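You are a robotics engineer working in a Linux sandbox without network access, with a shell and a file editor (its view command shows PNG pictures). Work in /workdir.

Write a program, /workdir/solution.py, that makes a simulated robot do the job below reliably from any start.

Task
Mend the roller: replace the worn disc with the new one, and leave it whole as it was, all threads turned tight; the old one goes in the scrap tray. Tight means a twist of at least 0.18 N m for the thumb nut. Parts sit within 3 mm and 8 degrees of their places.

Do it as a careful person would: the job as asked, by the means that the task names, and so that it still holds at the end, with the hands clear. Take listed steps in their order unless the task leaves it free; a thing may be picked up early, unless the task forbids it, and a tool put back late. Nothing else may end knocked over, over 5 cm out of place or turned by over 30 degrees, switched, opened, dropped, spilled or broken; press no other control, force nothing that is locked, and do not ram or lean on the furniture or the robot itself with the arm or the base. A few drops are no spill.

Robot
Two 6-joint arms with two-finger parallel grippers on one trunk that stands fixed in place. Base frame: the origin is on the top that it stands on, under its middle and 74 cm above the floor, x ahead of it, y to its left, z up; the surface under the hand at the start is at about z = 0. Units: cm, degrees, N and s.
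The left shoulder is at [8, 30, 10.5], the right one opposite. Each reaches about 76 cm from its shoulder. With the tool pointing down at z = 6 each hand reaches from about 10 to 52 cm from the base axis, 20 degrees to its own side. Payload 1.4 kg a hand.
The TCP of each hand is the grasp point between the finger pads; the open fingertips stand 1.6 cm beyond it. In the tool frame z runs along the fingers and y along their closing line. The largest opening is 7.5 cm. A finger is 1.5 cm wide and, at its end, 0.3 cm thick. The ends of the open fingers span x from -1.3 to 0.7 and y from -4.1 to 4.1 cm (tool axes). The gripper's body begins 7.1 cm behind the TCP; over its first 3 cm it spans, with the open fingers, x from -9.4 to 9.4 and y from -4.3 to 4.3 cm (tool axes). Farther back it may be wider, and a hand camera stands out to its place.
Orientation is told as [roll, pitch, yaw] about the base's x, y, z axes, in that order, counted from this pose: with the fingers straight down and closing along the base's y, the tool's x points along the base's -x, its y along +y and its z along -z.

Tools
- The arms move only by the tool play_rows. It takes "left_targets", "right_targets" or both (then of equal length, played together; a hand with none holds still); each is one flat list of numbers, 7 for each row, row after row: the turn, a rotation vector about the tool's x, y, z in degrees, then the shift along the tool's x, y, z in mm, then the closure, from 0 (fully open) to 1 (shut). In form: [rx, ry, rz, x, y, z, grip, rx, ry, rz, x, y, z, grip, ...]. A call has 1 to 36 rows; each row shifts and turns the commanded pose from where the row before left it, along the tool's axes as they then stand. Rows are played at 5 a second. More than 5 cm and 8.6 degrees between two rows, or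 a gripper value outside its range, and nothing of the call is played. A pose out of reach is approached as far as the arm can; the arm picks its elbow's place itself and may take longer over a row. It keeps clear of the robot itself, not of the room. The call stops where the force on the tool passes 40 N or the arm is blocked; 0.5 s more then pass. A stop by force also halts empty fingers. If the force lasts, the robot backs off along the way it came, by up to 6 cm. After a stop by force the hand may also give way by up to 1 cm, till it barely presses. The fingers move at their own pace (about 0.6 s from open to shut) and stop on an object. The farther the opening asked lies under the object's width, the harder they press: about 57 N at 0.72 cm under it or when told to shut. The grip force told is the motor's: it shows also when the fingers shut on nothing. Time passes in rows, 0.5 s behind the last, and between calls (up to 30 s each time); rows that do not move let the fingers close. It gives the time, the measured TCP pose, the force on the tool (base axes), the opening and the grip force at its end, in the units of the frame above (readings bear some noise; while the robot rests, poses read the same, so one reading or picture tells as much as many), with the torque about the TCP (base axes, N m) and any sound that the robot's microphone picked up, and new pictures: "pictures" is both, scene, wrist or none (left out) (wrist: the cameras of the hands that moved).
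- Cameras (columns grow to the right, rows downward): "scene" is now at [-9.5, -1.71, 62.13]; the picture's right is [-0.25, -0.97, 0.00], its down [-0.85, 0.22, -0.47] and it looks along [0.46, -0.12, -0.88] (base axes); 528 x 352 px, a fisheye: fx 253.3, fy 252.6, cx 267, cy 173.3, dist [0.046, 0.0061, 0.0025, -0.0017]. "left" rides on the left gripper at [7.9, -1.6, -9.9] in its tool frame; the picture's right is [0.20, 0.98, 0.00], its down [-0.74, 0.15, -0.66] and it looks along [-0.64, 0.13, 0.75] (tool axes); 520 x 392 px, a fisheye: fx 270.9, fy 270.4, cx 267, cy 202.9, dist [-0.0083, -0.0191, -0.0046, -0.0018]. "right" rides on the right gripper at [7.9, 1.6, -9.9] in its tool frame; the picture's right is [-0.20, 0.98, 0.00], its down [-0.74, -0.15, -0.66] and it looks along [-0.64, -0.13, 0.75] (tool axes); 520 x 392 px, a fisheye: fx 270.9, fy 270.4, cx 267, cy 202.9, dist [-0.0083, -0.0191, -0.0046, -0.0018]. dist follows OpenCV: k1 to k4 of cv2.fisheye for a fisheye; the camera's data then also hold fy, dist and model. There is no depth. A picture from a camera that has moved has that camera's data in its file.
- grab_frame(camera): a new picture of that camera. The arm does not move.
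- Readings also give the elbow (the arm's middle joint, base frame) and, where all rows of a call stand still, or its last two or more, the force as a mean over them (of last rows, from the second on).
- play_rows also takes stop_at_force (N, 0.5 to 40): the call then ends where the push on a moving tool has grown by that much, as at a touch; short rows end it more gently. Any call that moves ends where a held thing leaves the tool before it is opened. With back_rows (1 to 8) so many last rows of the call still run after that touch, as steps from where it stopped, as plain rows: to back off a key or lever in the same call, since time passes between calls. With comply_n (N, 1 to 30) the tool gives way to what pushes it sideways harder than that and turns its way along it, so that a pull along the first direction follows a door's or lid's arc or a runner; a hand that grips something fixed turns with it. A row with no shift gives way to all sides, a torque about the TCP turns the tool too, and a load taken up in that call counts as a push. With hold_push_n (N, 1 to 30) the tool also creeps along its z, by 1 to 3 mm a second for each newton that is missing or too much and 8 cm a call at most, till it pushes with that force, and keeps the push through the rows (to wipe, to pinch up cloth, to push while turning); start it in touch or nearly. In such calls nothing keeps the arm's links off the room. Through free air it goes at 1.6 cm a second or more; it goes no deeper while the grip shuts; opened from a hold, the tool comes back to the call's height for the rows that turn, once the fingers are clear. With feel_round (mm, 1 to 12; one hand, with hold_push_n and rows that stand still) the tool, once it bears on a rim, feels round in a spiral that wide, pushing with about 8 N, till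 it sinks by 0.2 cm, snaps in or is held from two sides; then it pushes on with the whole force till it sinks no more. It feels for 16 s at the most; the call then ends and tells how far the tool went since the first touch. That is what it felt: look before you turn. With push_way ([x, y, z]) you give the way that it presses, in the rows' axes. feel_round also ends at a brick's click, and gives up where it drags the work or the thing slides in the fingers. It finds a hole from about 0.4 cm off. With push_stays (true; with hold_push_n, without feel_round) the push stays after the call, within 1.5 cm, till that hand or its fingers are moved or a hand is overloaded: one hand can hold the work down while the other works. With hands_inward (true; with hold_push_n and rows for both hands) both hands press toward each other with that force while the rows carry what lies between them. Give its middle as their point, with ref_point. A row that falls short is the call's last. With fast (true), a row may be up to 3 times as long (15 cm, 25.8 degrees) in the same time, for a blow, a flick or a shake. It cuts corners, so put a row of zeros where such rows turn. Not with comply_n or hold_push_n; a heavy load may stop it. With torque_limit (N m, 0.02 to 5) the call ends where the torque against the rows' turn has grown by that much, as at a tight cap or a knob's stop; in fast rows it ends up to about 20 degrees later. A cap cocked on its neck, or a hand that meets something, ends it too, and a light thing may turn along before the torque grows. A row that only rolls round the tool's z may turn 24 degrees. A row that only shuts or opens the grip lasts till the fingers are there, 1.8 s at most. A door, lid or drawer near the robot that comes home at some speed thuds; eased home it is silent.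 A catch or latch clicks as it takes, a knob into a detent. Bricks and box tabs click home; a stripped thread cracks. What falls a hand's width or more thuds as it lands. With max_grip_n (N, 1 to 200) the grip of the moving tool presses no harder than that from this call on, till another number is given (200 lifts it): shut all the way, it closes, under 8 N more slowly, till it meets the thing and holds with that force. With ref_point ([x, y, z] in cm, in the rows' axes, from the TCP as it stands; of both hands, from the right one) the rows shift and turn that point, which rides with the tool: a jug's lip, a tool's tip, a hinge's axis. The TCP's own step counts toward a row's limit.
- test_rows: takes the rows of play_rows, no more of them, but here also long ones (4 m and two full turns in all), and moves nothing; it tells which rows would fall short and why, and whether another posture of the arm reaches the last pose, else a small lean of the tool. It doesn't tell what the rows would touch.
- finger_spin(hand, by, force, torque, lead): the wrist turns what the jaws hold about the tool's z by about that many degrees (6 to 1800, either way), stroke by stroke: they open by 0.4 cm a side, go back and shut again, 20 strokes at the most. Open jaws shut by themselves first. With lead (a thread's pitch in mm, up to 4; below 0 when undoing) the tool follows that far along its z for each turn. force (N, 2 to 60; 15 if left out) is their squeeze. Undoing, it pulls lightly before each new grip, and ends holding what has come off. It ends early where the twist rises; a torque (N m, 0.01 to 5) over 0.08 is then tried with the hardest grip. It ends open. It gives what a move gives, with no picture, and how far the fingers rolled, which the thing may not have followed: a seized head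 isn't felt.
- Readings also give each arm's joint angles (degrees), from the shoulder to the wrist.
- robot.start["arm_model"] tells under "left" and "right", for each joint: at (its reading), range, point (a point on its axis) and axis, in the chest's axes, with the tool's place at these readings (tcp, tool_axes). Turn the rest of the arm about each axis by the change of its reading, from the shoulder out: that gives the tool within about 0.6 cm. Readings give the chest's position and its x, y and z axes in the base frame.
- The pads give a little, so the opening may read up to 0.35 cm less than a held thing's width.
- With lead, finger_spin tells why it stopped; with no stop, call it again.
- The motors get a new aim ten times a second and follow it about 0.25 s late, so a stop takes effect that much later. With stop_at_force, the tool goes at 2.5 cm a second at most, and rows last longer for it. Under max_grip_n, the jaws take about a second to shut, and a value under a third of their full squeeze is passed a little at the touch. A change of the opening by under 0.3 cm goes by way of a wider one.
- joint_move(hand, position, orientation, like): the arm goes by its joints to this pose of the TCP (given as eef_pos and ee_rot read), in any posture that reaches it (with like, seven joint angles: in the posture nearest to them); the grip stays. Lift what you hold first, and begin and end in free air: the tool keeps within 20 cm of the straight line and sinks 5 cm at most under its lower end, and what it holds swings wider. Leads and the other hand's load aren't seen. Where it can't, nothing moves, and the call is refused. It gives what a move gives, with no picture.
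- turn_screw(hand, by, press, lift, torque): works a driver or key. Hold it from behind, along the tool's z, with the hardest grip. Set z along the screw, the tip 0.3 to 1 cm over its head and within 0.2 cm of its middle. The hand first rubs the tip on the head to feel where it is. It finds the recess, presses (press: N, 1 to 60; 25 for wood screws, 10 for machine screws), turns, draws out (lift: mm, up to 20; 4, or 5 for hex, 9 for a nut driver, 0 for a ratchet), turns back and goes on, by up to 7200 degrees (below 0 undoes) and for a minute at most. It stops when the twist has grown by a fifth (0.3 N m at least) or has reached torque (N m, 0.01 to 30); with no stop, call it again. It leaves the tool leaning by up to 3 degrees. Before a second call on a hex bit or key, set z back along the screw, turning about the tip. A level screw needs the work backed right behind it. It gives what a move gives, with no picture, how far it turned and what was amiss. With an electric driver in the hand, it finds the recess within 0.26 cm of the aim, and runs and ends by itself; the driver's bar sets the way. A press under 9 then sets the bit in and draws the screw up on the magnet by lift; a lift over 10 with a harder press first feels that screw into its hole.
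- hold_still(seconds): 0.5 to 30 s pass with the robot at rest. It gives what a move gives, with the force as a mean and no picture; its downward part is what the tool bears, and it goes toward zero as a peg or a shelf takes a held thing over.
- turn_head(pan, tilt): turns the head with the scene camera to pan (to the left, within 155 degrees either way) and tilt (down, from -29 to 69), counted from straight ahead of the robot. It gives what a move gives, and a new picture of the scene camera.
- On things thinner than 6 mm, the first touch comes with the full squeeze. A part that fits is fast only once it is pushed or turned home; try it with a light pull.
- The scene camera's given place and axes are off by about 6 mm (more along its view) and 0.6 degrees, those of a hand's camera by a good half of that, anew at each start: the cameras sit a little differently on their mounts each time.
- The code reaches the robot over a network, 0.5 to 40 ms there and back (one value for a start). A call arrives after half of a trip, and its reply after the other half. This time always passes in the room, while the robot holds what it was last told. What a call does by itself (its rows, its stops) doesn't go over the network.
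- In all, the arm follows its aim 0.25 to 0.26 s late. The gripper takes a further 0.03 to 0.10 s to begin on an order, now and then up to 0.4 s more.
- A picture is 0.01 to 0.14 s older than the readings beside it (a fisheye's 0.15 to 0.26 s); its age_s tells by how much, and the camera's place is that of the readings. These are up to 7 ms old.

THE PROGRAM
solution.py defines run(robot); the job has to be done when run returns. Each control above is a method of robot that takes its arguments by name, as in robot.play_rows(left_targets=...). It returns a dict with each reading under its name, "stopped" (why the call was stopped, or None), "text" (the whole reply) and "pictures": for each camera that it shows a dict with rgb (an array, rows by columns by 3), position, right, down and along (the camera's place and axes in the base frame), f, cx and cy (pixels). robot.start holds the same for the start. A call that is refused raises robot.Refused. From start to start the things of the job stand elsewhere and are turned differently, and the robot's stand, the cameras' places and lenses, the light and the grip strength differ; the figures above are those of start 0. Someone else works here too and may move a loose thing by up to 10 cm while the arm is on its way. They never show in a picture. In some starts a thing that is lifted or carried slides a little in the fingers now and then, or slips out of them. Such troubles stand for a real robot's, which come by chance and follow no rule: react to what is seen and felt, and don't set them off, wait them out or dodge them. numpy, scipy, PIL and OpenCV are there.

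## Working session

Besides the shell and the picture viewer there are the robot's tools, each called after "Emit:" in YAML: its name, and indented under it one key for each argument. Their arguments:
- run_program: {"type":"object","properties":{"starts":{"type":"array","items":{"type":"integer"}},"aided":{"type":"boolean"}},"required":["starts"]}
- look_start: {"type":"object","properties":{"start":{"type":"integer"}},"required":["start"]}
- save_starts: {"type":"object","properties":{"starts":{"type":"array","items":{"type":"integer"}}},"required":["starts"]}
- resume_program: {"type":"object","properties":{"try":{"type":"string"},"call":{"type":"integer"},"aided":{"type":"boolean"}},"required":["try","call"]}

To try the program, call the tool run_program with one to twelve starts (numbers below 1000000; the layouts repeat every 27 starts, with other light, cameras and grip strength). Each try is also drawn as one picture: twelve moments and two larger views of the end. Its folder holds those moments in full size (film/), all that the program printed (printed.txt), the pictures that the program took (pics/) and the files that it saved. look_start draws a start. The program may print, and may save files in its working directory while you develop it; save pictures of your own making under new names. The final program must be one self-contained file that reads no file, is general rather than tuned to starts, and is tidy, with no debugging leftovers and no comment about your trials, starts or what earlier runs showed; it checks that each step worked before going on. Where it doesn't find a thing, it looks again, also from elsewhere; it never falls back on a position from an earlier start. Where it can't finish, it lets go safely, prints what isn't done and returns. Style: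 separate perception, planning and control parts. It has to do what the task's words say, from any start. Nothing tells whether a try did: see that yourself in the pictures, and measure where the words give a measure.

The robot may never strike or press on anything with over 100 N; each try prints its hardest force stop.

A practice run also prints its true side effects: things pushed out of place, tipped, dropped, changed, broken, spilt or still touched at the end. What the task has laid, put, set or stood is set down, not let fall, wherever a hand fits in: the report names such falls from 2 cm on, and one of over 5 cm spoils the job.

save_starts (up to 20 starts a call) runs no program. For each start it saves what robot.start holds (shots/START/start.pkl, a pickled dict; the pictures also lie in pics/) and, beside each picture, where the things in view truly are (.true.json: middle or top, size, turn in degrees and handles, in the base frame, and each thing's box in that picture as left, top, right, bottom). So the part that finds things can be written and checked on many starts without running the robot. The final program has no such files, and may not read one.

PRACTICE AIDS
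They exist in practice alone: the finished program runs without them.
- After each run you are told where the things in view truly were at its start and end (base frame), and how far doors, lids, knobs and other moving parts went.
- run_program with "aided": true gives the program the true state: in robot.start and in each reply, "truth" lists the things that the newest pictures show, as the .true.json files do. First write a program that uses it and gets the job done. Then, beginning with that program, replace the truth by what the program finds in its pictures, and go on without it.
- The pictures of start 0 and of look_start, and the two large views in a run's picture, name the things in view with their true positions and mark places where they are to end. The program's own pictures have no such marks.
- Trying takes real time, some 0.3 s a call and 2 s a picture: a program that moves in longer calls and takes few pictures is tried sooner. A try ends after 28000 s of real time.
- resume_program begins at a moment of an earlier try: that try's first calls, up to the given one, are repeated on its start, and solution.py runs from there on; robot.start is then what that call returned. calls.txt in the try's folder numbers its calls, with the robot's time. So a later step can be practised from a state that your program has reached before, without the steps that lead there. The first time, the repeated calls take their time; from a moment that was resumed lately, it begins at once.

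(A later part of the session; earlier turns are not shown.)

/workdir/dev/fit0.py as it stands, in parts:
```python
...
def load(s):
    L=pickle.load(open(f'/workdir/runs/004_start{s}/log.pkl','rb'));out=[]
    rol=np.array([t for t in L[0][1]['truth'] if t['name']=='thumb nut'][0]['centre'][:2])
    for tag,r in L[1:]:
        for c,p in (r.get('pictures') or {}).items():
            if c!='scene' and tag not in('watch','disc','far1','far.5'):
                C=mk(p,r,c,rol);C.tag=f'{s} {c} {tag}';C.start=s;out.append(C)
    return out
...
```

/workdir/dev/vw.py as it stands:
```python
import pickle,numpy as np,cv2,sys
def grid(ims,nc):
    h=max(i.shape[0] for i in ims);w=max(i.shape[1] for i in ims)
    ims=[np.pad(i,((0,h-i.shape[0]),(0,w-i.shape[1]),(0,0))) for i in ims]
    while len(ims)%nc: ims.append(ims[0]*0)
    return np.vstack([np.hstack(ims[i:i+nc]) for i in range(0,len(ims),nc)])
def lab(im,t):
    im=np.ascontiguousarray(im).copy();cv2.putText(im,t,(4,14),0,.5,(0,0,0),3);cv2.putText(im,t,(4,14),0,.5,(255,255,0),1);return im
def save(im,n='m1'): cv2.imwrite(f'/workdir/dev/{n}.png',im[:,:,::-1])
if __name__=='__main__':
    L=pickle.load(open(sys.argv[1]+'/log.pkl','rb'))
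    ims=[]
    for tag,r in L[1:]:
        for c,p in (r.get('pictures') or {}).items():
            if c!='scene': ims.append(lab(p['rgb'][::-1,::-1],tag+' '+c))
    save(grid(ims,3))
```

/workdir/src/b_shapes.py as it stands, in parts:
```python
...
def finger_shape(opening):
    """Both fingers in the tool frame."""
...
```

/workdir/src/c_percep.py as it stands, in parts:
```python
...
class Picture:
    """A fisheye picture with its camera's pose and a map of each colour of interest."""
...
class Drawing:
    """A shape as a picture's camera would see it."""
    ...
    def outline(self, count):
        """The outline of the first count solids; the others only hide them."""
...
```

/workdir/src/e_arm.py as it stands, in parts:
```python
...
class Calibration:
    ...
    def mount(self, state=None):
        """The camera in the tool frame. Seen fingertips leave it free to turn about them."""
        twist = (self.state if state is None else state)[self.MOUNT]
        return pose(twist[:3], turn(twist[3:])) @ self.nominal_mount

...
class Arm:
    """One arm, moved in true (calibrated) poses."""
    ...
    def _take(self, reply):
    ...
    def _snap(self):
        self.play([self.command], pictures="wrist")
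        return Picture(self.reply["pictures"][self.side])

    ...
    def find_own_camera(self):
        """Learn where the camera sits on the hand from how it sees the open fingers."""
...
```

```bash
cd /workdir; grep -ih "sound\|crack\|thud\|click\|heard" runs/009_start*/notes.txt | cut -c1-260; for s in 3 24; do echo == $s; n=$(grep -n 'w 0\.\|left the\|slip' runs/009_start$s/notes.txt | head -1 | cut -d: -f1); tail -n +$((n-12)) runs/009_start$s/notes.txt | cut -c1-260 | sed 's/  . play_r//' | head -50; done
```

```text
== 3
[241]  r t324 [25.79, -11.42, 16.7] [2.1, -16.4, 45.8] F [0.6, 1.3, 0.7] T [-0.02, 0.0, -0.03] w 3.25 51.70
[241] sink [ 0.02 -0.05  0.11] 0.00
[242]  r t325 [25.71, -11.38, 16.62] [2.0, -16.5, 46.0] F [1.7, 1.6, 1.3] T [-0.02, 0.01, -0.02] w 3.25 51.70
[242] sink [-0.06 -0.01  0.04] 0.07
[243]  r t325 [25.69, -11.45, 16.42] [2.0, -16.2, 45.9] F [-0.2, 0.1, -0.6] T [-0.05, -0.21, -0.01] w 3.25 52.10
[243] sink [-0.08 -0.07 -0.16] 0.00
[243] probe (0, 0, 0) 14.43
[244]  r t326 [25.69, -11.45, 16.41] [2.0, -16.5, 45.9] F [0.0, 1.9, 3.2] T [-0.61, -0.16, -0.01] w 3.25 52.40
[244] sink [-0.08 -0.08  0.57] 0.29
[245]  r t327 [25.69, -11.45, 16.4] [1.9, -16.6, 46.0] F [-1.2, 2.4, 6.4] T [-0.66, -0.16, -0.03] w 3.25 52.30
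[245] sink [-0.08 -0.08  0.56] 0.57
[246]  r t329 [25.4, -8.98, 16.58] [-2.7, -23.1, 113.9] F [-5.3, 7.6, -1.3] T [-0.06, -0.81, 0.01] w 1.82 12.30
[247]  r t330 [25.28, -8.31, 16.78] [-3.5, -24.8, 115.8] F [-0.4, 0.0, -0.5] T [0.03, 0.0, -0.02] w 0.00 39.10 stopped in row 1 (right hand): the held thing left the tool; the commanded pose is now the measured one
[248]  r t331 [25.4, -8.51, 16.66] [-3.5, -24.1, 115.7] F [0.3, 0.59, 0.27] T [0.01, 0.0, -0.03] w 5.46 0.10
[248] route 14 0.30
[249]  r t334 [24.14, -12.98, 19.28] [0.7, -19.5, 46.7] F [0.4, 1.8, 0.9] T [0.0, 0.02, 0.0] w 5.46 0.00
[250]  r t335 [24.13, -12.96, 19.21] [0.7, -19.4, 46.7] F [0.37, 0.49, 0.54] T [0.0, 0.02, 0.02] w 5.46 0.00
[250]      TRUTH thumb nut [26.0, -12.0, 15.2] -177.00 0
[250] register 267 0.87 [ 0.09 -0.08  0.02 -0.11  0.09 -0.18]
[250] fit thumb nut 72 0.94 1.00 [ 26.52 -12.15  14.31   0.12  -0.44  -0.36] [-0.02 -0.    0.71] 
[251]  r t336 [24.13, -12.96, 19.2] [0.7, -19.4, 46.7] F [0.43, 0.5, 0.33] T [-0.01, 0.0, 0.03] w 5.46 0.10
[251] route 2 0.30
[252]  r t337 [25.63, -11.67, 18.46] [1.1, -17.1, 46.0] F [-0.6, -0.5, -1.9] T [0.02, 0.02, 0.01] w 5.46 0.00
[253]  r t337 [25.64, -11.68, 18.46] [1.1, -17.1, 46.0] F [-0.47, -0.2, -0.62] T [-0.03, 0.0, -0.02] w 5.46 0.10
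[253] register 329 0.84 [ 0.01 -0.03  0.   -0.1   0.1  -0.04]
[254]  r t338 [25.9, -11.45, 16.84] [1.1, -17.3, 45.9] F [0.4, 1.5, 1.7] T [-0.04, -0.01, -0.02] w 5.46 0.10
[255]  r t340 [25.37, -11.25, 16.47] [1.9, -13.0, -22.8] F [1.1, 0.3, 0.7] T [-0.03, -0.01, 0.03] w 5.46 0.10
[256]  r t341 [25.36, -11.23, 16.47] [1.8, -13.0, -22.9] F [-0.05, 0.51, 0.28] T [0.0, 0.01, 0.01] w 5.46 0.00
[256] register 266 0.85 [ 0.01  0.03  0.01 -0.01  0.06 -0.  ]
[257]  r t341 [25.26, -11.1, 16.46] [1.9, -13.0, -22.9] F [0.2, 0.1, 0.4] T [0.02, 0.0, 0.0] w 5.46 0.20
[258]  r t343 [25.32, -11.17, 16.46] [1.9, -12.9, -23.0] F [-0.05, -0.19, 0.94] T [0.17, -0.06, -0.01] w 3.25 52.10
[259]  r t347 [26.21, -11.1, 17.19] [-2.6, -18.2, 113.7] F [-0.5, -0.4, -0.4] T [-0.01, 0.0, -0.04] w 3.25 51.40
[259] rise 0 0.70
[260]  r t348 [26.23, -11.07, 17.85] [-2.4, -18.4, 110.5] F [0.1, 0.8, -0.2] T [0.02, 0.02, 0.02] w 3.25 52.50
[261]  r t350 [25.92, -11.34, 18.6] [1.5, -16.8, 45.8] F [2.3, 0.7, 0.8] T [0.0, 0.05, 0.02] w 3.25 51.70
[261] route 2 0.30
[262]  r t351 [25.93, -11.34, 18.59] [1.5, -16.8, 45.8] F [-0.1, 0.9, 0.0] T [0.0, 0.0, 0.03] w 3.25 52.00
[263]  r t352 [25.95, -11.24, 18.57] [1.5, -17.0, 45.8] F [0.8, 1.0, 0.8] T [0.01, 0.02, 0.01] w 3.25 51.70
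[264]  r t353 [25.95, -11.24, 18.56] [1.5, -17.0, 45.8] F [0.56, -0.11, 0.32] T [0.04, 0.05, 0.0] w 3.25 51.80
[264]      TRUTH thumb nut [26.2, -12.0, 17.3] -109.00 0
[264] register 236 0.86 [-0.02  0.01  0.01 -0.06  0.04  0.07]
[264] fit thumb nut 46 1.00 1.00 [ 26.61 -12.18  16.41  -0.16   0.19  67.79] [-0.03 -0.03  0.07] 
[264] held [ 26.61 -12.18  16.41  -0.16   0.19  67.79] off axis [ 0.07 -0.02 16.41]
[265]  r t353 [25.98, -11.25, 17.95] [1.5, -17.0, 45.7] F [0.7, 0.7, 0.6] T [-0.02, 0.01, 0.01] w 3.25 51.90
[266]  r t354 [25.91, -11.24, 17.76] [1.5, -16.9, 45.7] F [-0.1, 0.0, 0.5] T [0.0, 0.0, 0.02] w 3.25 51.90
[266] sink [ 0.03 -0.01  1.01] 0.00
[267]  r t355 [25.89, -11.3, 17.68] [1.6, -17.0, 45.6] F [0.2, 0.2, -0.2] T [-0.04, 0.04, -0.02] w 3.25 51.80
[267] sink [ 0.01 -0.07  0.93] 0.07
[268]  r t356 [25.9, -11.2, 17.53] [1.7, -17.0, 45.9] F [-0.1, 1.2, 0.6] T [-0.01, 0.05, 0.0] w 3.25 52.10
[268] sink [0.02 0.03 0.78] 0.00
== 24
[252] sink [ 0.03 -0.01  0.23] 0.00
[253]  l t330 [25.54, 8.24, 16.77] [-1.3, -16.3, -47.2] F [0.5, -0.3, 0.9] T [0.01, 0.02, -0.02] w 3.26 49.70
[253] sink [-0.02  0.05  0.07] 0.00
[254]  l t330 [25.55, 8.19, 16.74] [-1.3, -16.4, -47.2] F [0.1, 0.7, 0.3] T [0.03, 0.02, 0.02] w 3.26 49.60
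[254] sink [-0.01  0.    0.04] 0.12
[255]  l t331 [25.55, 8.21, 16.57] [-1.3, -16.2, -47.2] F [0.6, -0.6, -0.8] T [0.02, 0.01, 0.04] w 3.26 50.20
[255] sink [-0.    0.03 -0.13] 0.00
[255] probe (0, 0, 0) 14.46
[256]  l t332 [25.49, 8.24, 16.47] [-1.4, -16.5, -47.2] F [2.1, 0.0, 4.6] T [0.08, 0.41, 0.01] w 3.26 49.70
[256] sink [-0.06  0.06  0.51] 0.20
[257]  l t333 [25.48, 8.23, 16.46] [-1.4, -16.9, -47.2] F [1.9, -1.1, 5.2] T [0.07, 0.45, -0.03] w 3.26 49.70
[257] sink [-0.07  0.05  0.5 ] 0.49
[258]  l t336 [22.71, 6.96, 16.88] [-2.5, -8.0, 18.8] F [0.0, -1.1, 0.3] T [0.0, -0.02, -0.02] w 0.00 39.90 stopped in row 10 (left hand): the held thing left the tool; the commanded pose is now the measured one
[259]  l t337 [22.98, 7.01, 16.82] [-2.4, -8.9, 18.9] F [0.14, -0.45, 0.58] T [-0.01, 0.01, -0.02] w 5.46 0.10
[259] route 14 0.30
[260]  l t340 [24.57, 9.53, 19.26] [0.2, -19.3, -47.3] F [1.3, -1.1, 2.3] T [0.01, 0.03, 0.02] w 5.46 0.00
[261]  l t341 [24.57, 9.54, 19.24] [0.2, -19.3, -47.3] F [0.4, -0.95, 0.82] T [0.03, 0.03, 0.02] w 5.46 0.00
[261]      TRUTH thumb nut [26.0, 8.0, 15.2] -152.00 0
[261] register 247 0.81 [0.04 0.05 0.   0.02 0.19 0.15]
[261] fit thumb nut 53 0.75 1.00 [26.36  7.6  14.29 -0.35 -0.02 -0.32] [0.01 0.02 0.69] 
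[262]  l t342 [24.57, 9.54, 19.24] [0.2, -19.3, -47.3] F [0.34, -0.64, 0.45] T [0.01, 0.01, 0.02] w 5.46 0.00
[262] route 2 0.30
[263]  l t342 [25.81, 8.16, 18.62] [-0.5, -16.9, -47.0] F [-1.3, 0.6, -0.9] T [-0.03, -0.02, 0.02] w 5.46 0.00
[264]  l t343 [25.8, 8.15, 18.62] [-0.5, -16.9, -47.0] F [-0.7, 0.68, -0.75] T [0.0, -0.02, 0.0] w 5.46 0.00
[264] register 335 0.86 [ 0.01  0.02 -0.01 -0.07  0.21  0.05]
[265]  l t344 [25.86, 8.04, 16.73] [-1.4, -16.3, -46.9] F [1.2, -1.4, 1.0] T [0.02, 0.04, 0.01] w 5.46 0.10
[266]  l t345 [26.02, 8.04, 16.41] [0.6, -16.8, -115.4] F [-0.7, 0.7, -1.1] T [0.01, -0.03, 0.04] w 5.46 0.20
[267]  l t346 [26.0, 8.02, 16.41] [0.7, -16.8, -115.5] F [-0.63, 0.3, -0.42] T [-0.03, -0.01, 0.01] w 5.46 0.00
[267] register 233 0.83 [-0.06 -0.02 -0.02 -0.05  0.28  0.03]
[268]  l t348 [26.02, 8.0, 16.41] [0.8, -16.8, -115.5] F [-0.28, 0.02, 0.33] T [0.07, 0.01, -0.01] w 3.30 52.10
[269]  l t352 [25.64, 7.65, 17.19] [-1.8, -13.9, 20.7] F [0.4, 0.3, -1.4] T [-0.03, 0.03, -0.04] w 3.30 52.00
[269] rise 0 0.77
[270]  l t352 [25.7, 7.74, 17.57] [-1.2, -14.1, 17.1] F [-0.3, 0.5, -1.2] T [-0.04, -0.01, 0.02] w 3.30 51.40
[271]  l t355 [25.76, 8.12, 18.47] [-1.1, -15.6, -47.4] F [-0.7, 0.4, -2.0] T [-0.01, 0.0, 0.04] w 3.30 51.90
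[271] route 2 0.30
[272]  l t356 [25.83, 8.05, 18.59] [-1.0, -15.8, -47.4] F [-0.3, 0.3, -0.7] T [-0.03, -0.01, 0.01] w 3.30 51.10
[273]  l t356 [25.8, 7.92, 18.31] [-1.1, -15.9, -47.5] F [-0.1, -0.1, 0.7] T [0.02, -0.02, -0.02] w 3.30 51.90
[274]  l t357 [25.81, 7.92, 18.31] [-1.1, -15.9, -47.5] F [0.27, -0.3, 0.46] T [0.03, 0.0, -0.01] w 3.30 52.00
[274]      TRUTH thumb nut [26.1, 7.9, 17.1] -83.00 1
[274] register 255 0.85 [-0.03 -0.01 -0.01  0.07  0.22 -0.06]
[274] fit thumb nut 41 1.00 1.00 [26.42  7.59 16.19 -0.15  0.02 67.47] [-0.07  0.1   0.05] 
[274] held [26.42  7.59 16.19 -0.15  0.02 67.47] off axis [ 0.06  0.01 16.19]
[275]  l t358 [25.82, 7.84, 17.84] [-1.0, -15.9, -47.4] F [-0.1, 1.1, -1.4] T [-0.01, -0.02, -0.01] w 3.30 51.50
[276]  l t359 [25.81, 7.88, 17.79] [-1.1, -15.8, -47.4] F [-0.1, -0.1, 0.2] T [-0.02, 0.01, -0.02] w 3.30 51.40
[276] sink [ 0.05 -0.03  1.07] 0.10
[277]  l t360 [25.75, 7.89, 17.58] [-1.1, -15.6, -47.4] F [-0.4, 0.3, 0.6] T [0.01, 0.01, -0.02] w 3.30 51.70
[277] sink [-0.01 -0.02  0.86] 0.00
[278]  l t360 [25.79, 7.98, 17.3] [-1.2, -15.6, -47.1] F [0.8, -1.2, 0.0] T [0.02, 0.01, 0.04] w 3.30 51.50
[278] sink [0.03 0.07 0.58] 0.00
[279]  l t361 [25.73, 7.84, 17.15] [-1.1, -15.7, -47.3] F [-0.5, -0.2, 0.0] T [0.03, 0.01, 0.0] w 3.30 51.70
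```

```bash
cd /workdir/dev; cat > t_rows.py <<'E'
from sol import *
run=sys.argv[1]
L=pickle.load(open(f'../runs/{run}/log.pkl','rb'))
for i in map(int,sys.argv[2:]):
    n,kw,r=L[i]; side='left' if 'left_targets' in kw else 'right'
    print(i,{k:v for k,v in kw.items() if 'targets' not in k}); print(np.array(kw[side+'_targets']).reshape(-1,7))
    print('\n'.join(l for l in r['text'].split('\n') if not l.startswith(('truth','chest','head','left' if side=='right' else 'right'))))
E
python3 t_rows.py 009_start3 245 246 247; python3 t_rows.py 009_start24 258;  python3 t_rows.py 009_start13 251
```

```text
245 {}
[[ 0.    0.    0.    0.88 -0.11  2.87  1.  ]]
time: 326.7
right_eef_pos: [25.69, -11.45, 16.4]
right_ee_rot: [1.9, -16.6, 46.0]
right_ft_force: [-1.2, 2.4, 6.4]
right_wrist_torque: [-0.66, -0.16, -0.03]
right_width: 3.25
right_grasp_force: 52.3
right_joint angles: [42.0, -5.4, 0.0, 100.3, 68.6, 86.9, -3.8]
right_elbow: [5.61, -30.31, 36.8]
right joints allow a turn about the tool's z of: [130.0, -120.0]
246 {}
[[-1.73  0.27 -6.88 -1.08  0.72 -2.38  1.  ]
 [-1.68 -0.13 -6.57 -0.53 -0.3   0.16  1.  ]
 [-1.68 -0.13 -6.56 -0.53 -0.29  0.18  1.  ]
 [-1.68 -0.13 -6.55 -0.53 -0.29  0.2   1.  ]
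 [-1.68 -0.13 -6.54 -0.53 -0.29  0.21  1.  ]
 [-1.68 -0.13 -6.53 -0.53 -0.29  0.23  1.  ]
 [-1.68 -0.13 -6.52 -0.53 -0.29  0.24  1.  ]
 [-1.67 -0.14 -6.51 -0.53 -0.29  0.25  1.  ]
 [-1.67 -0.14 -6.5  -0.53 -0.29  0.26  1.  ]
 [-1.67 -0.13 -6.5  -0.52 -0.29  0.27  1.  ]]
time: 329.3
right_eef_pos: [25.4, -8.98, 16.58]
right_ee_rot: [-2.7, -23.1, 113.9]
right_ft_force: [-5.3, 7.6, -1.3]
right_wrist_torque: [-0.06, -0.81, 0.01]
right_width: 1.82
right_grasp_force: 12.3
right_joint angles: [43.1, -2.8, 0.0, 97.5, 74.7, 69.2, -68.3]
right_elbow: [6.51, -29.51, 36.9]
right joints allow a turn about the tool's z of: [200.0, -40.0]
247 {'torque_limit': 0.2}
[[ 1.76  0.14  6.84  0.79  0.44  0.67  1.  ]
 [ 1.76  0.14  6.85  0.51  0.38 -0.26  1.  ]
 [ 1.76  0.14  6.86  0.52  0.37 -0.25  1.  ]
 [ 1.77  0.14  6.86  0.52  0.37 -0.24  1.  ]
 [ 1.77  0.14  6.88  0.52  0.37 -0.22  1.  ]
 [ 1.77  0.14  6.89  0.52  0.37 -0.21  1.  ]
 [ 1.77  0.14  6.9   0.52  0.38 -0.19  1.  ]
 [ 1.77  0.14  6.91  0.52  0.38 -0.17  1.  ]
 [ 1.77  0.14  6.92  0.52  0.39 -0.15  1.  ]
 [ 1.77  0.14  6.94  0.52  0.4  -0.14  1.  ]
 [ 1.77  0.14  6.95  0.52  0.41 -0.12  1.  ]
 [ 1.77  0.14  6.96  0.53  0.41 -0.1   1.  ]
 [ 1.77  0.14  6.97  0.54  0.42 -0.09  1.  ]
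 [ 1.78  0.14  6.98  0.55  0.43 -0.07  1.  ]
 [ 1.78  0.15  6.99  0.56  0.43 -0.06  1.  ]
 [ 1.78  0.15  7.    0.57  0.43 -0.05  1.  ]
 [ 1.79  0.15  7.01  0.58  0.43 -0.04  1.  ]
 [ 1.79  0.15  7.02  0.58  0.42 -0.03  1.  ]
 [ 1.79  0.15  7.03  0.58  0.41 -0.02  1.  ]]
time: 330.0
right_eef_pos: [25.28, -8.31, 16.78]
right_ee_rot: [-3.5, -24.8, 115.8]
right_ft_force: [-0.4, 0.0, -0.5]
right_wrist_torque: [0.03, 0.0, -0.02]
right_width: 0.0
right_grasp_force: 39.1
right_joint angles: [43.4, -2.8, 0.0, 97.3, 74.0, 67.6, -69.4]
right_elbow: [6.51, -29.51, 36.9]
right joints allow a turn about the tool's z of: [200.0, -40.0]
stopped in row 1 (right hand): the held thing left the tool; the commanded pose is now the measured one
258 {}
[[-1.74  0.25 -6.54 -1.06  0.21 -4.05  1.  ]
 [-1.78  0.02 -6.57  0.09 -0.63  0.01  1.  ]
 [-1.78  0.02 -6.58  0.1  -0.63  0.02  1.  ]
 [-1.79  0.03 -6.58  0.11 -0.63  0.03  1.  ]
 [-1.79  0.03 -6.58  0.12 -0.62  0.04  1.  ]
 [-1.79  0.03 -6.59  0.13 -0.61  0.04  1.  ]
 [-1.8   0.03 -6.59  0.13 -0.6   0.05  1.  ]
 [-1.8   0.03 -6.59  0.14 -0.59  0.06  1.  ]
 [-1.81  0.03 -6.6   0.13 -0.58  0.06  1.  ]
 [-1.81  0.03 -6.6   0.13 -0.57  0.06  1.  ]]
time: 335.6
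left_eef_pos: [22.71, 6.96, 16.88]
left_ee_rot: [-2.5, -8.0, 18.8]
left_ft_force: [0.0, -1.1, 0.3]
left_wrist_torque: [0.0, -0.02, -0.02]
left_width: 0.0
left_grasp_force: 39.9
left_joint angles: [49.7, 2.1, 0.0, 91.6, 81.1, 96.6, 68.0]
left_elbow: [7.91, 27.7, 36.9]
left joints allow a turn about the tool's z of: [200.0, -40.0]
stopped in row 10 (left hand): the held thing left the tool; the commanded pose is now the measured one
251 {}
[[-1.73  0.24 -6.51 -0.96  1.   -4.34  1.  ]
 [-1.69  0.03 -6.59 -0.02 -0.4   0.02  1.  ]
 [-1.69  0.03 -6.6  -0.01 -0.4   0.03  1.  ]
 [-1.69  0.04 -6.6  -0.   -0.4   0.04  1.  ]
 [-1.7   0.04 -6.6   0.01 -0.4   0.04  1.  ]
 [-1.7   0.04 -6.61  0.01 -0.39  0.05  1.  ]
 [-1.7   0.04 -6.61  0.02 -0.38  0.06  1.  ]
 [-1.71  0.04 -6.61  0.02 -0.37  0.06  1.  ]
 [-1.71  0.04 -6.61  0.02 -0.36  0.07  1.  ]
 [-1.71  0.04 -6.62  0.02 -0.35  0.07  1.  ]]
time: 336.1
right_eef_pos: [31.15, -6.85, 16.42]
right_ee_rot: [-1.1, -14.6, 107.0]
right_ft_force: [-2.0, 2.0, -1.7]
right_wrist_torque: [-0.01, -0.14, -0.79]
right_width: 3.27
right_grasp_force: 55.2
right_joint angles: [43.0, 13.5, 0.0, 79.4, 79.6, 77.4, -63.0]
right_elbow: [12.01, -24.41, 36.21]
right joints allow a turn about the tool's z of: [200.0, -50.0]
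```

```bash
cd /workdir; for s in 3 13 20 24; do echo == $s; grep -E "probe|clutter|tighten|CHECK|False|pick|roomiest|tray|blob|stand|leaflet|fingers|stopped" runs/009_start$s/notes.txt | grep -v TRUTH | cut -c1-150 | sed 's/np.float64//; s/array//' | tr '\n' '|' | sed 's/  */ /g'; echo; done
```

```text
== 3
[5] leaflet 0.35 [ 57.75 -28.75 0. 0. 0. -16. ]|[6] stand 0.59 82 0.81 [ 26.54 -12.15 -0. -0. -0. -0.35]|[7] tray 33 0.73 [15.05 2.31 -0.03 0.01 0.02 94.64]|[7] blob new disc 0.00 [19.5 8.5 0. ]|[7] CHECKPOINT 1 call 7|[9] fingers left 104 0.32 [ 0.07 -0.44 -0.44 0.04 -0.07 0.03]|[11] fingers left 245 0.93 [-0.37 -0.36 0.73 0.12 0.03 0.09]|[22] fingers right 249 0.81 [ 0.4 -0.05 0.1 0.12 0.07 0.06]|[30] CHECKPOINT 2 call 30|[102] roomiest (([ 28., -26., 0.]), (-19.674537771694354)) 3.61|[104] clutter 0|[111] CHECKPOINT 3 call 111|[118] roomiest (([30., 8., 0.]), (57.72038590925516)) 3.56|[120] clutter 0|[127] CHECKPOINT 4 call 127|[135] roomiest (([15.05, 2.31, 0.37]), (154.34352079589343)) 1.76|[137] tray 157 0.84 [14.79 1.89 0.2 -0. -0.13 94.58]|[146] blob worn disc 0.92 [14.5 2. 0. ]|[146] CHECKPOINT 5 call 146|[148] blob new disc 0.30 [ 21. -36.5 0. ]|[149] blob new disc 0.99 [ 21.25 -36. 0. ]|[149] pick right ((-71.69340373560281), 15) 2.15|[170] probe (0, 0, 0) 14.59|[188] CHECKPOINT 6 call 188|[188] pick right ((57.795018325972336), 15) 3.48|[210] probe (0, 0, 0) 14.44|[221] CHECKPOINT 7 call 221|[221] pick right ((10.547556719192642), 15) 2.19|[243] probe (0, 0, 0) 14.43|[247] . play_r r t330 [25.28, -8.31, 16.78] [-3.5, -24.8, 115.8] F [-0.4, 0.0, -0.5] T [0.03, 0.0, -0.02] w 0.00 39.10 stopped in row 1 (right hand)|[273] probe (0, 0, 0) 14.55|[351] . play_r r t498 [25.58, -11.4, 15.76] [1.6, -17.8, 43.6] F [0.6, 1.0, 1.5] T [0.02, -0.05, -0.13] w 3.36 5.70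 stopped in row 7 (right hand): t|[351] stroke 16 False 70.27 13.60 [ 26.42 -12.19 13.59 -0.08 -0.72 38.73]|[356] tighten 30.00 0.11 [ 26.48 -12.37 15.62 -0.11 -15.02 71.44]|[357] tighten 28.50 0.31 [ 26.48 -12.39 15.62 -0.12 -15.02 71.34]|[358] tighten 27.00 0.54 [ 26.49 -12.39 15.62 -0.24 -14.93 71.14]|[361] CHECKPOINT 8 call 361|[362] CHECKPOINT 9 call 362|
== 13
[5] leaflet 0.09 [ 54.25 -37.5 0. 0. 0. 30. ]|[6] stand 0.51 61 0.82 [31.75 -6.36 0. 0. 0. -0.08]|[6] leaflet 0.80 [ 44. -19. 0. 0. 0. 0.]|[7] tray 84 1.00 [ 36.32 20.66 -0.21 0.13 -0.06 128.3 ]|[7] blob new disc 0.75 [29. 6. 0.]|[7] CHECKPOINT 1 call 7|[9] fingers left 213 0.82 [-0.52 -0.21 0.74 0.36 0.37 -0.09]|[20] fingers right 247 0.72 [ 0.32 0.03 -0.64 0.23 0.21 -0.04]|[28] CHECKPOINT 2 call 28|[103] roomiest (([ 26., -18., 0.]), (60.96375653207352)) 3.52|[105] clutter 0|[112] CHECKPOINT 3 call 112|[121] roomiest (([20., 0., 0.]), (64.98310652189998)) 3.60|[123] clutter 0|[130] CHECKPOINT 4 call 130|[138] roomiest (([36.32, 20.66, 0.19]), (12.88122246281906)) 1.79|[140] tray 222 0.91 [ 36.61 20.58 -0.42 0.17 -0.04 128.12]|[148] blob worn disc 0.96 [36.75 20.5 0. ]|[148] CHECKPOINT 5 call 148|[148] pick right ((-13.426891651864587), 15) 2.07|[172] probe (0, 0, 0) 14.51|[190] CHECKPOINT 6 call 190|[190] pick right ((65.20835961114938), 15) 3.65|[215] probe (0, 0, 0) 14.44|[226] CHECKPOINT 7 call 226|[226] pick right ((31.07787130538988), 15) 2.01|[247] probe (0, 0, 0) 14.55|[333] . play_r r t478 [31.04, -6.88, 15.9] [-1.5, -16.8, 41.9] F [-0.4, 0.8, -1.0] T [-0.04, -0.03, -0.17] w 3.34 9.00 stopped in row 7 (right hand)|[333] stroke 16 False 69.51 13.60 [31.81 -6.2 13.73 -0.2 -1.08 41.05]|[338] tighten 30.00 0.10 [ 31.66 -6.63 15.53 -0.12 -14.84 73.14]|[339] tighten 28.50 0.40 [ 31.66 -6.63 15.53 -0.12 -14.84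 73.04]|[340] tighten 27.00 0.58 [ 31.65 -6.63 15.53 -0.22 -14.83 72.94]|[343] CHECKPOINT 8 call 343|[344] CHECKPOINT 9 call 344|
== 20
[5] leaflet 0.11 [ 24. -40.75 0. 0. 0. 30. ]|[6] stand 0.57 69 0.67 [ 25.68 -11.16 0. 0. 0. -0.36]|[6] leaflet 0.63 [ 37.25 -18.25 0. 0. 0. -2. ]|[7] tray 48 0.80 [17.65 6.2 -0.05 0.03 0.02 60.57]|[7] blob new disc 0.16 [46.25 4.75 0. ]|[7] CHECKPOINT 1 call 7|[9] fingers left 263 0.76 [ 0.72 -0.09 -0.52 0.15 0.13 0.04]|[20] fingers right 230 0.66 [ 0.54 0.04 -0.75 0.19 0.09 0.01]|[28] CHECKPOINT 2 call 28|[103] roomiest (([12., -8., 0.]), (104.75591032077386)) 3.69|[105] clutter 0|[113] CHECKPOINT 3 call 113|[120] roomiest (([ 28., -26., 0.]), (40.2589823364664)) 4.29|[122] clutter 0|[129] CHECKPOINT 4 call 129|[135] roomiest (([17.65, 6.2 , 0.35]), (122.16992215555798)) 1.79|[137] tray 189 0.78 [17.83 7.44 0.17 -0.32 -1.11 60.6 ]|[145] blob worn disc 0.95 [18. 8. 0.]|[145] CHECKPOINT 5 call 145|[147] blob new disc 0.56 [ 24.5 -39.25 0. ]|[147] pick right ((-4.756300435418961), 15) 2.42|[170] probe (0, 0, 0) 14.41|[188] CHECKPOINT 6 call 188|[188] pick right ((10.297269570300049), 15) 2.38|[211] probe (0, 0, 0) 14.51|[222] CHECKPOINT 7 call 222|[222] pick right ((74.87128061675563), 15) 2.67|[244] probe (0, 0, 0) 14.55|[323] . play_r r t465 [25.7, -11.24, 15.83] [-0.3, -18.5, 41.1] F [-0.5, 1.1, 0.4] T [-0.05, -0.05, -0.14] w 3.38 7.70 stopped in row 7 (right hand)|[323] stroke 16 False 72.15 13.60 [ 25.66 -11.01 13.4 0.11 -0.35 39.57]|[329] tighten 30.00 0.13 [ 25.56 -11.46 15.67 0.04 -14.69 74.29]|[330] tighten 28.50 0.35 [ 25.56 -11.47 15.67 0.03 -14.59 74.2 ]|[331] tighten 27.00 0.50 [ 25.59 -11.52 15.67 0.03 -14.68 73.9 ]|[334] CHECKPOINT 8 call 334|[335] CHECKPOINT 9 call 335|
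== 24
[5] leaflet 0.08 [ 19.75 41.75 0. 0. 0. -30. ]|[6] leaflet 0.32 [ 40.5 -13.25 0. 0. 0. -4. ]|[7] stand 0.57 64 0.81 [26.36 7.58 -0. 0. -0. -0.32]|[7] tray 73 0.85 [26.63 30.32 -0.4 -0.04 0.19 53.64]|[7] blob new disc 0.55 [51.5 23.25 0. ]|[7] blob new disc 0.19 [46. 14. 0.]|[7] CHECKPOINT 1 call 7|[9] fingers right 247 0.89 [-0.21 0.29 0.51 -0.14 -0.03 0.09]|[20] fingers left 220 0.83 [-0.35 0.48 0.68 -0.22 0.04 0.06]|[28] CHECKPOINT 2 call 28|[100] roomiest (([14., 2., 0.]), (-74.05460409907715)) 3.55|[102] clutter 0|[109] CHECKPOINT 3 call 109|[116] roomiest (([28., -6., 0.]), (-28.57043438516149)) 3.55|[118] clutter 0|[126] CHECKPOINT 4 call 126|[134] roomiest (([26.63, 30.32, 0. ]), (-19.112161016715188)) 1.79|[136] tray 204 0.87 [26.62 29.93 -0.09 0.57 -1.02 54.09]|[143] blob worn disc 0.95 [26.75 29.75 0. ]|[143] CHECKPOINT 5 call 143|[145] blob new disc 0.00 [-10. -52. 0.]|[146] blob new disc 0.10 [34.5 -4.5 0. ]|[147] blob new disc 0.56 [51.5 23.25 0. ]|[147] blob new disc 0.20 [46. 14. 0.]|[149] blob new disc 0.81 [54.25 19.5 0. ]|[149] blob new disc 0.23 [46.75 12. 0. ]|[151] blob new disc 0.31 [55. 20.25 0. ]|[151] blob new disc 0.25 [47.5 12.25 0. ]|[153] blob new disc 0.86 [55.75 21. 0. ]|[153] blob new disc 0.28 [47.75 12.5 0. ]|[155] blob new disc 0.99 [35. -2.5 0. ]|[155] pick left ((1.9562022414715798), 15) 3.62|[178] probe (0, 0, 0) 14.56|[196] CHECKPOINT 6 call 196|[196] pick left ((-38.83559893504281), 15) 2.82|[220] probe (0, 0, 0) 14.53|[231] CHECKPOINT 7 call 231|[231] pick left ((-74.3099750363438), 15) 3.63|[255] probe (0, 0, 0) 14.46|[258] . play_r l t336 [22.71, 6.96, 16.88] [-2.5, -8.0, 18.8] F [0.0, -1.1, 0.3] T [0.0, -0.02, -0.02] w 0.00 39.90 stopped in row 10 (left hand): t|[283] probe (0, 0, 0) 14.54|[361] . play_r l t503 [25.49, 8.31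, 15.88] [-0.9, -15.6, -57.8] F [1.1, -1.0, 0.5] T [0.0, 0.14, -0.08] w 3.40 8.20 stopped in row 7 (left hand): th|[361] stroke 16 False 78.47 13.60 [ 26.11 7.94 13.69 0.24 0.7 -58.23]|[366] tighten 30.00 0.13 [ 26.13 7.65 15.59 -0.05 -15.31 -17.35]|[367] tighten 28.50 0.31 [ 26.1 7.63 15.6 -0.15 -15.3 -17.65]|[368] tighten 27.00 0.29 [ 26.09 7.67 15.6 -0.06 -15.14 -19.35]|[369] tighten 25.50 0.33 [ 26.11 7.72 15.61 -0.17 -15.1 -20.55]|[370] tighten 24.00 0.48 [ 26.07 7.69 15.61 -0.27 -14.98 -21.05]|[373] CHECKPOINT 8 call 373|[374] CHECKPOINT 9 call 374|
```

```bash
cd /workdir/dev; cat > t_fing.py <<'E'
from sol import *
class R:
    def __init__(s,st): s.start=st
ims=[]
for run,i,side in [('009_start3',9,'left'),('009_start3',11,'left'),('009_start20',20,'right'),('009_start13',20,'right')]:
    L=pickle.load(open(f'../runs/{run}/log.pkl','rb'))
    A=Arm(R(L[0][2]),side); A._take(L[i][2]); A._snap=lambda:Picture(L[i][2]['pictures'][side]); VERB[0]=1
    m0=A.calibration.mount()
    A.find_own_camera()
    p=A._snap(); p.camera=A.calibration.mount()
    im=p.rgb.copy()
    for q in Drawing(p,finger_shape(A.opening)).outline(4).pixels[::2]: cv2.circle(im,tuple(np.round(q).astype(int)),1,(0,255,255),-1)
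    ims.append(im[::-1,::-1])
save(grid(ims,2))
E
python3 t_fing.py
```

```text
fingers left 104 0.32 [ 0.07 -0.44 -0.44  0.04 -0.07  0.03]
fingers left 245 0.93 [-0.37 -0.36  0.73  0.12  0.03  0.09]
fingers right 230 0.66 [ 0.54  0.04 -0.75  0.19  0.09  0.01]
fingers right 247 0.72 [ 0.32  0.03 -0.64  0.23  0.21 -0.04]
```

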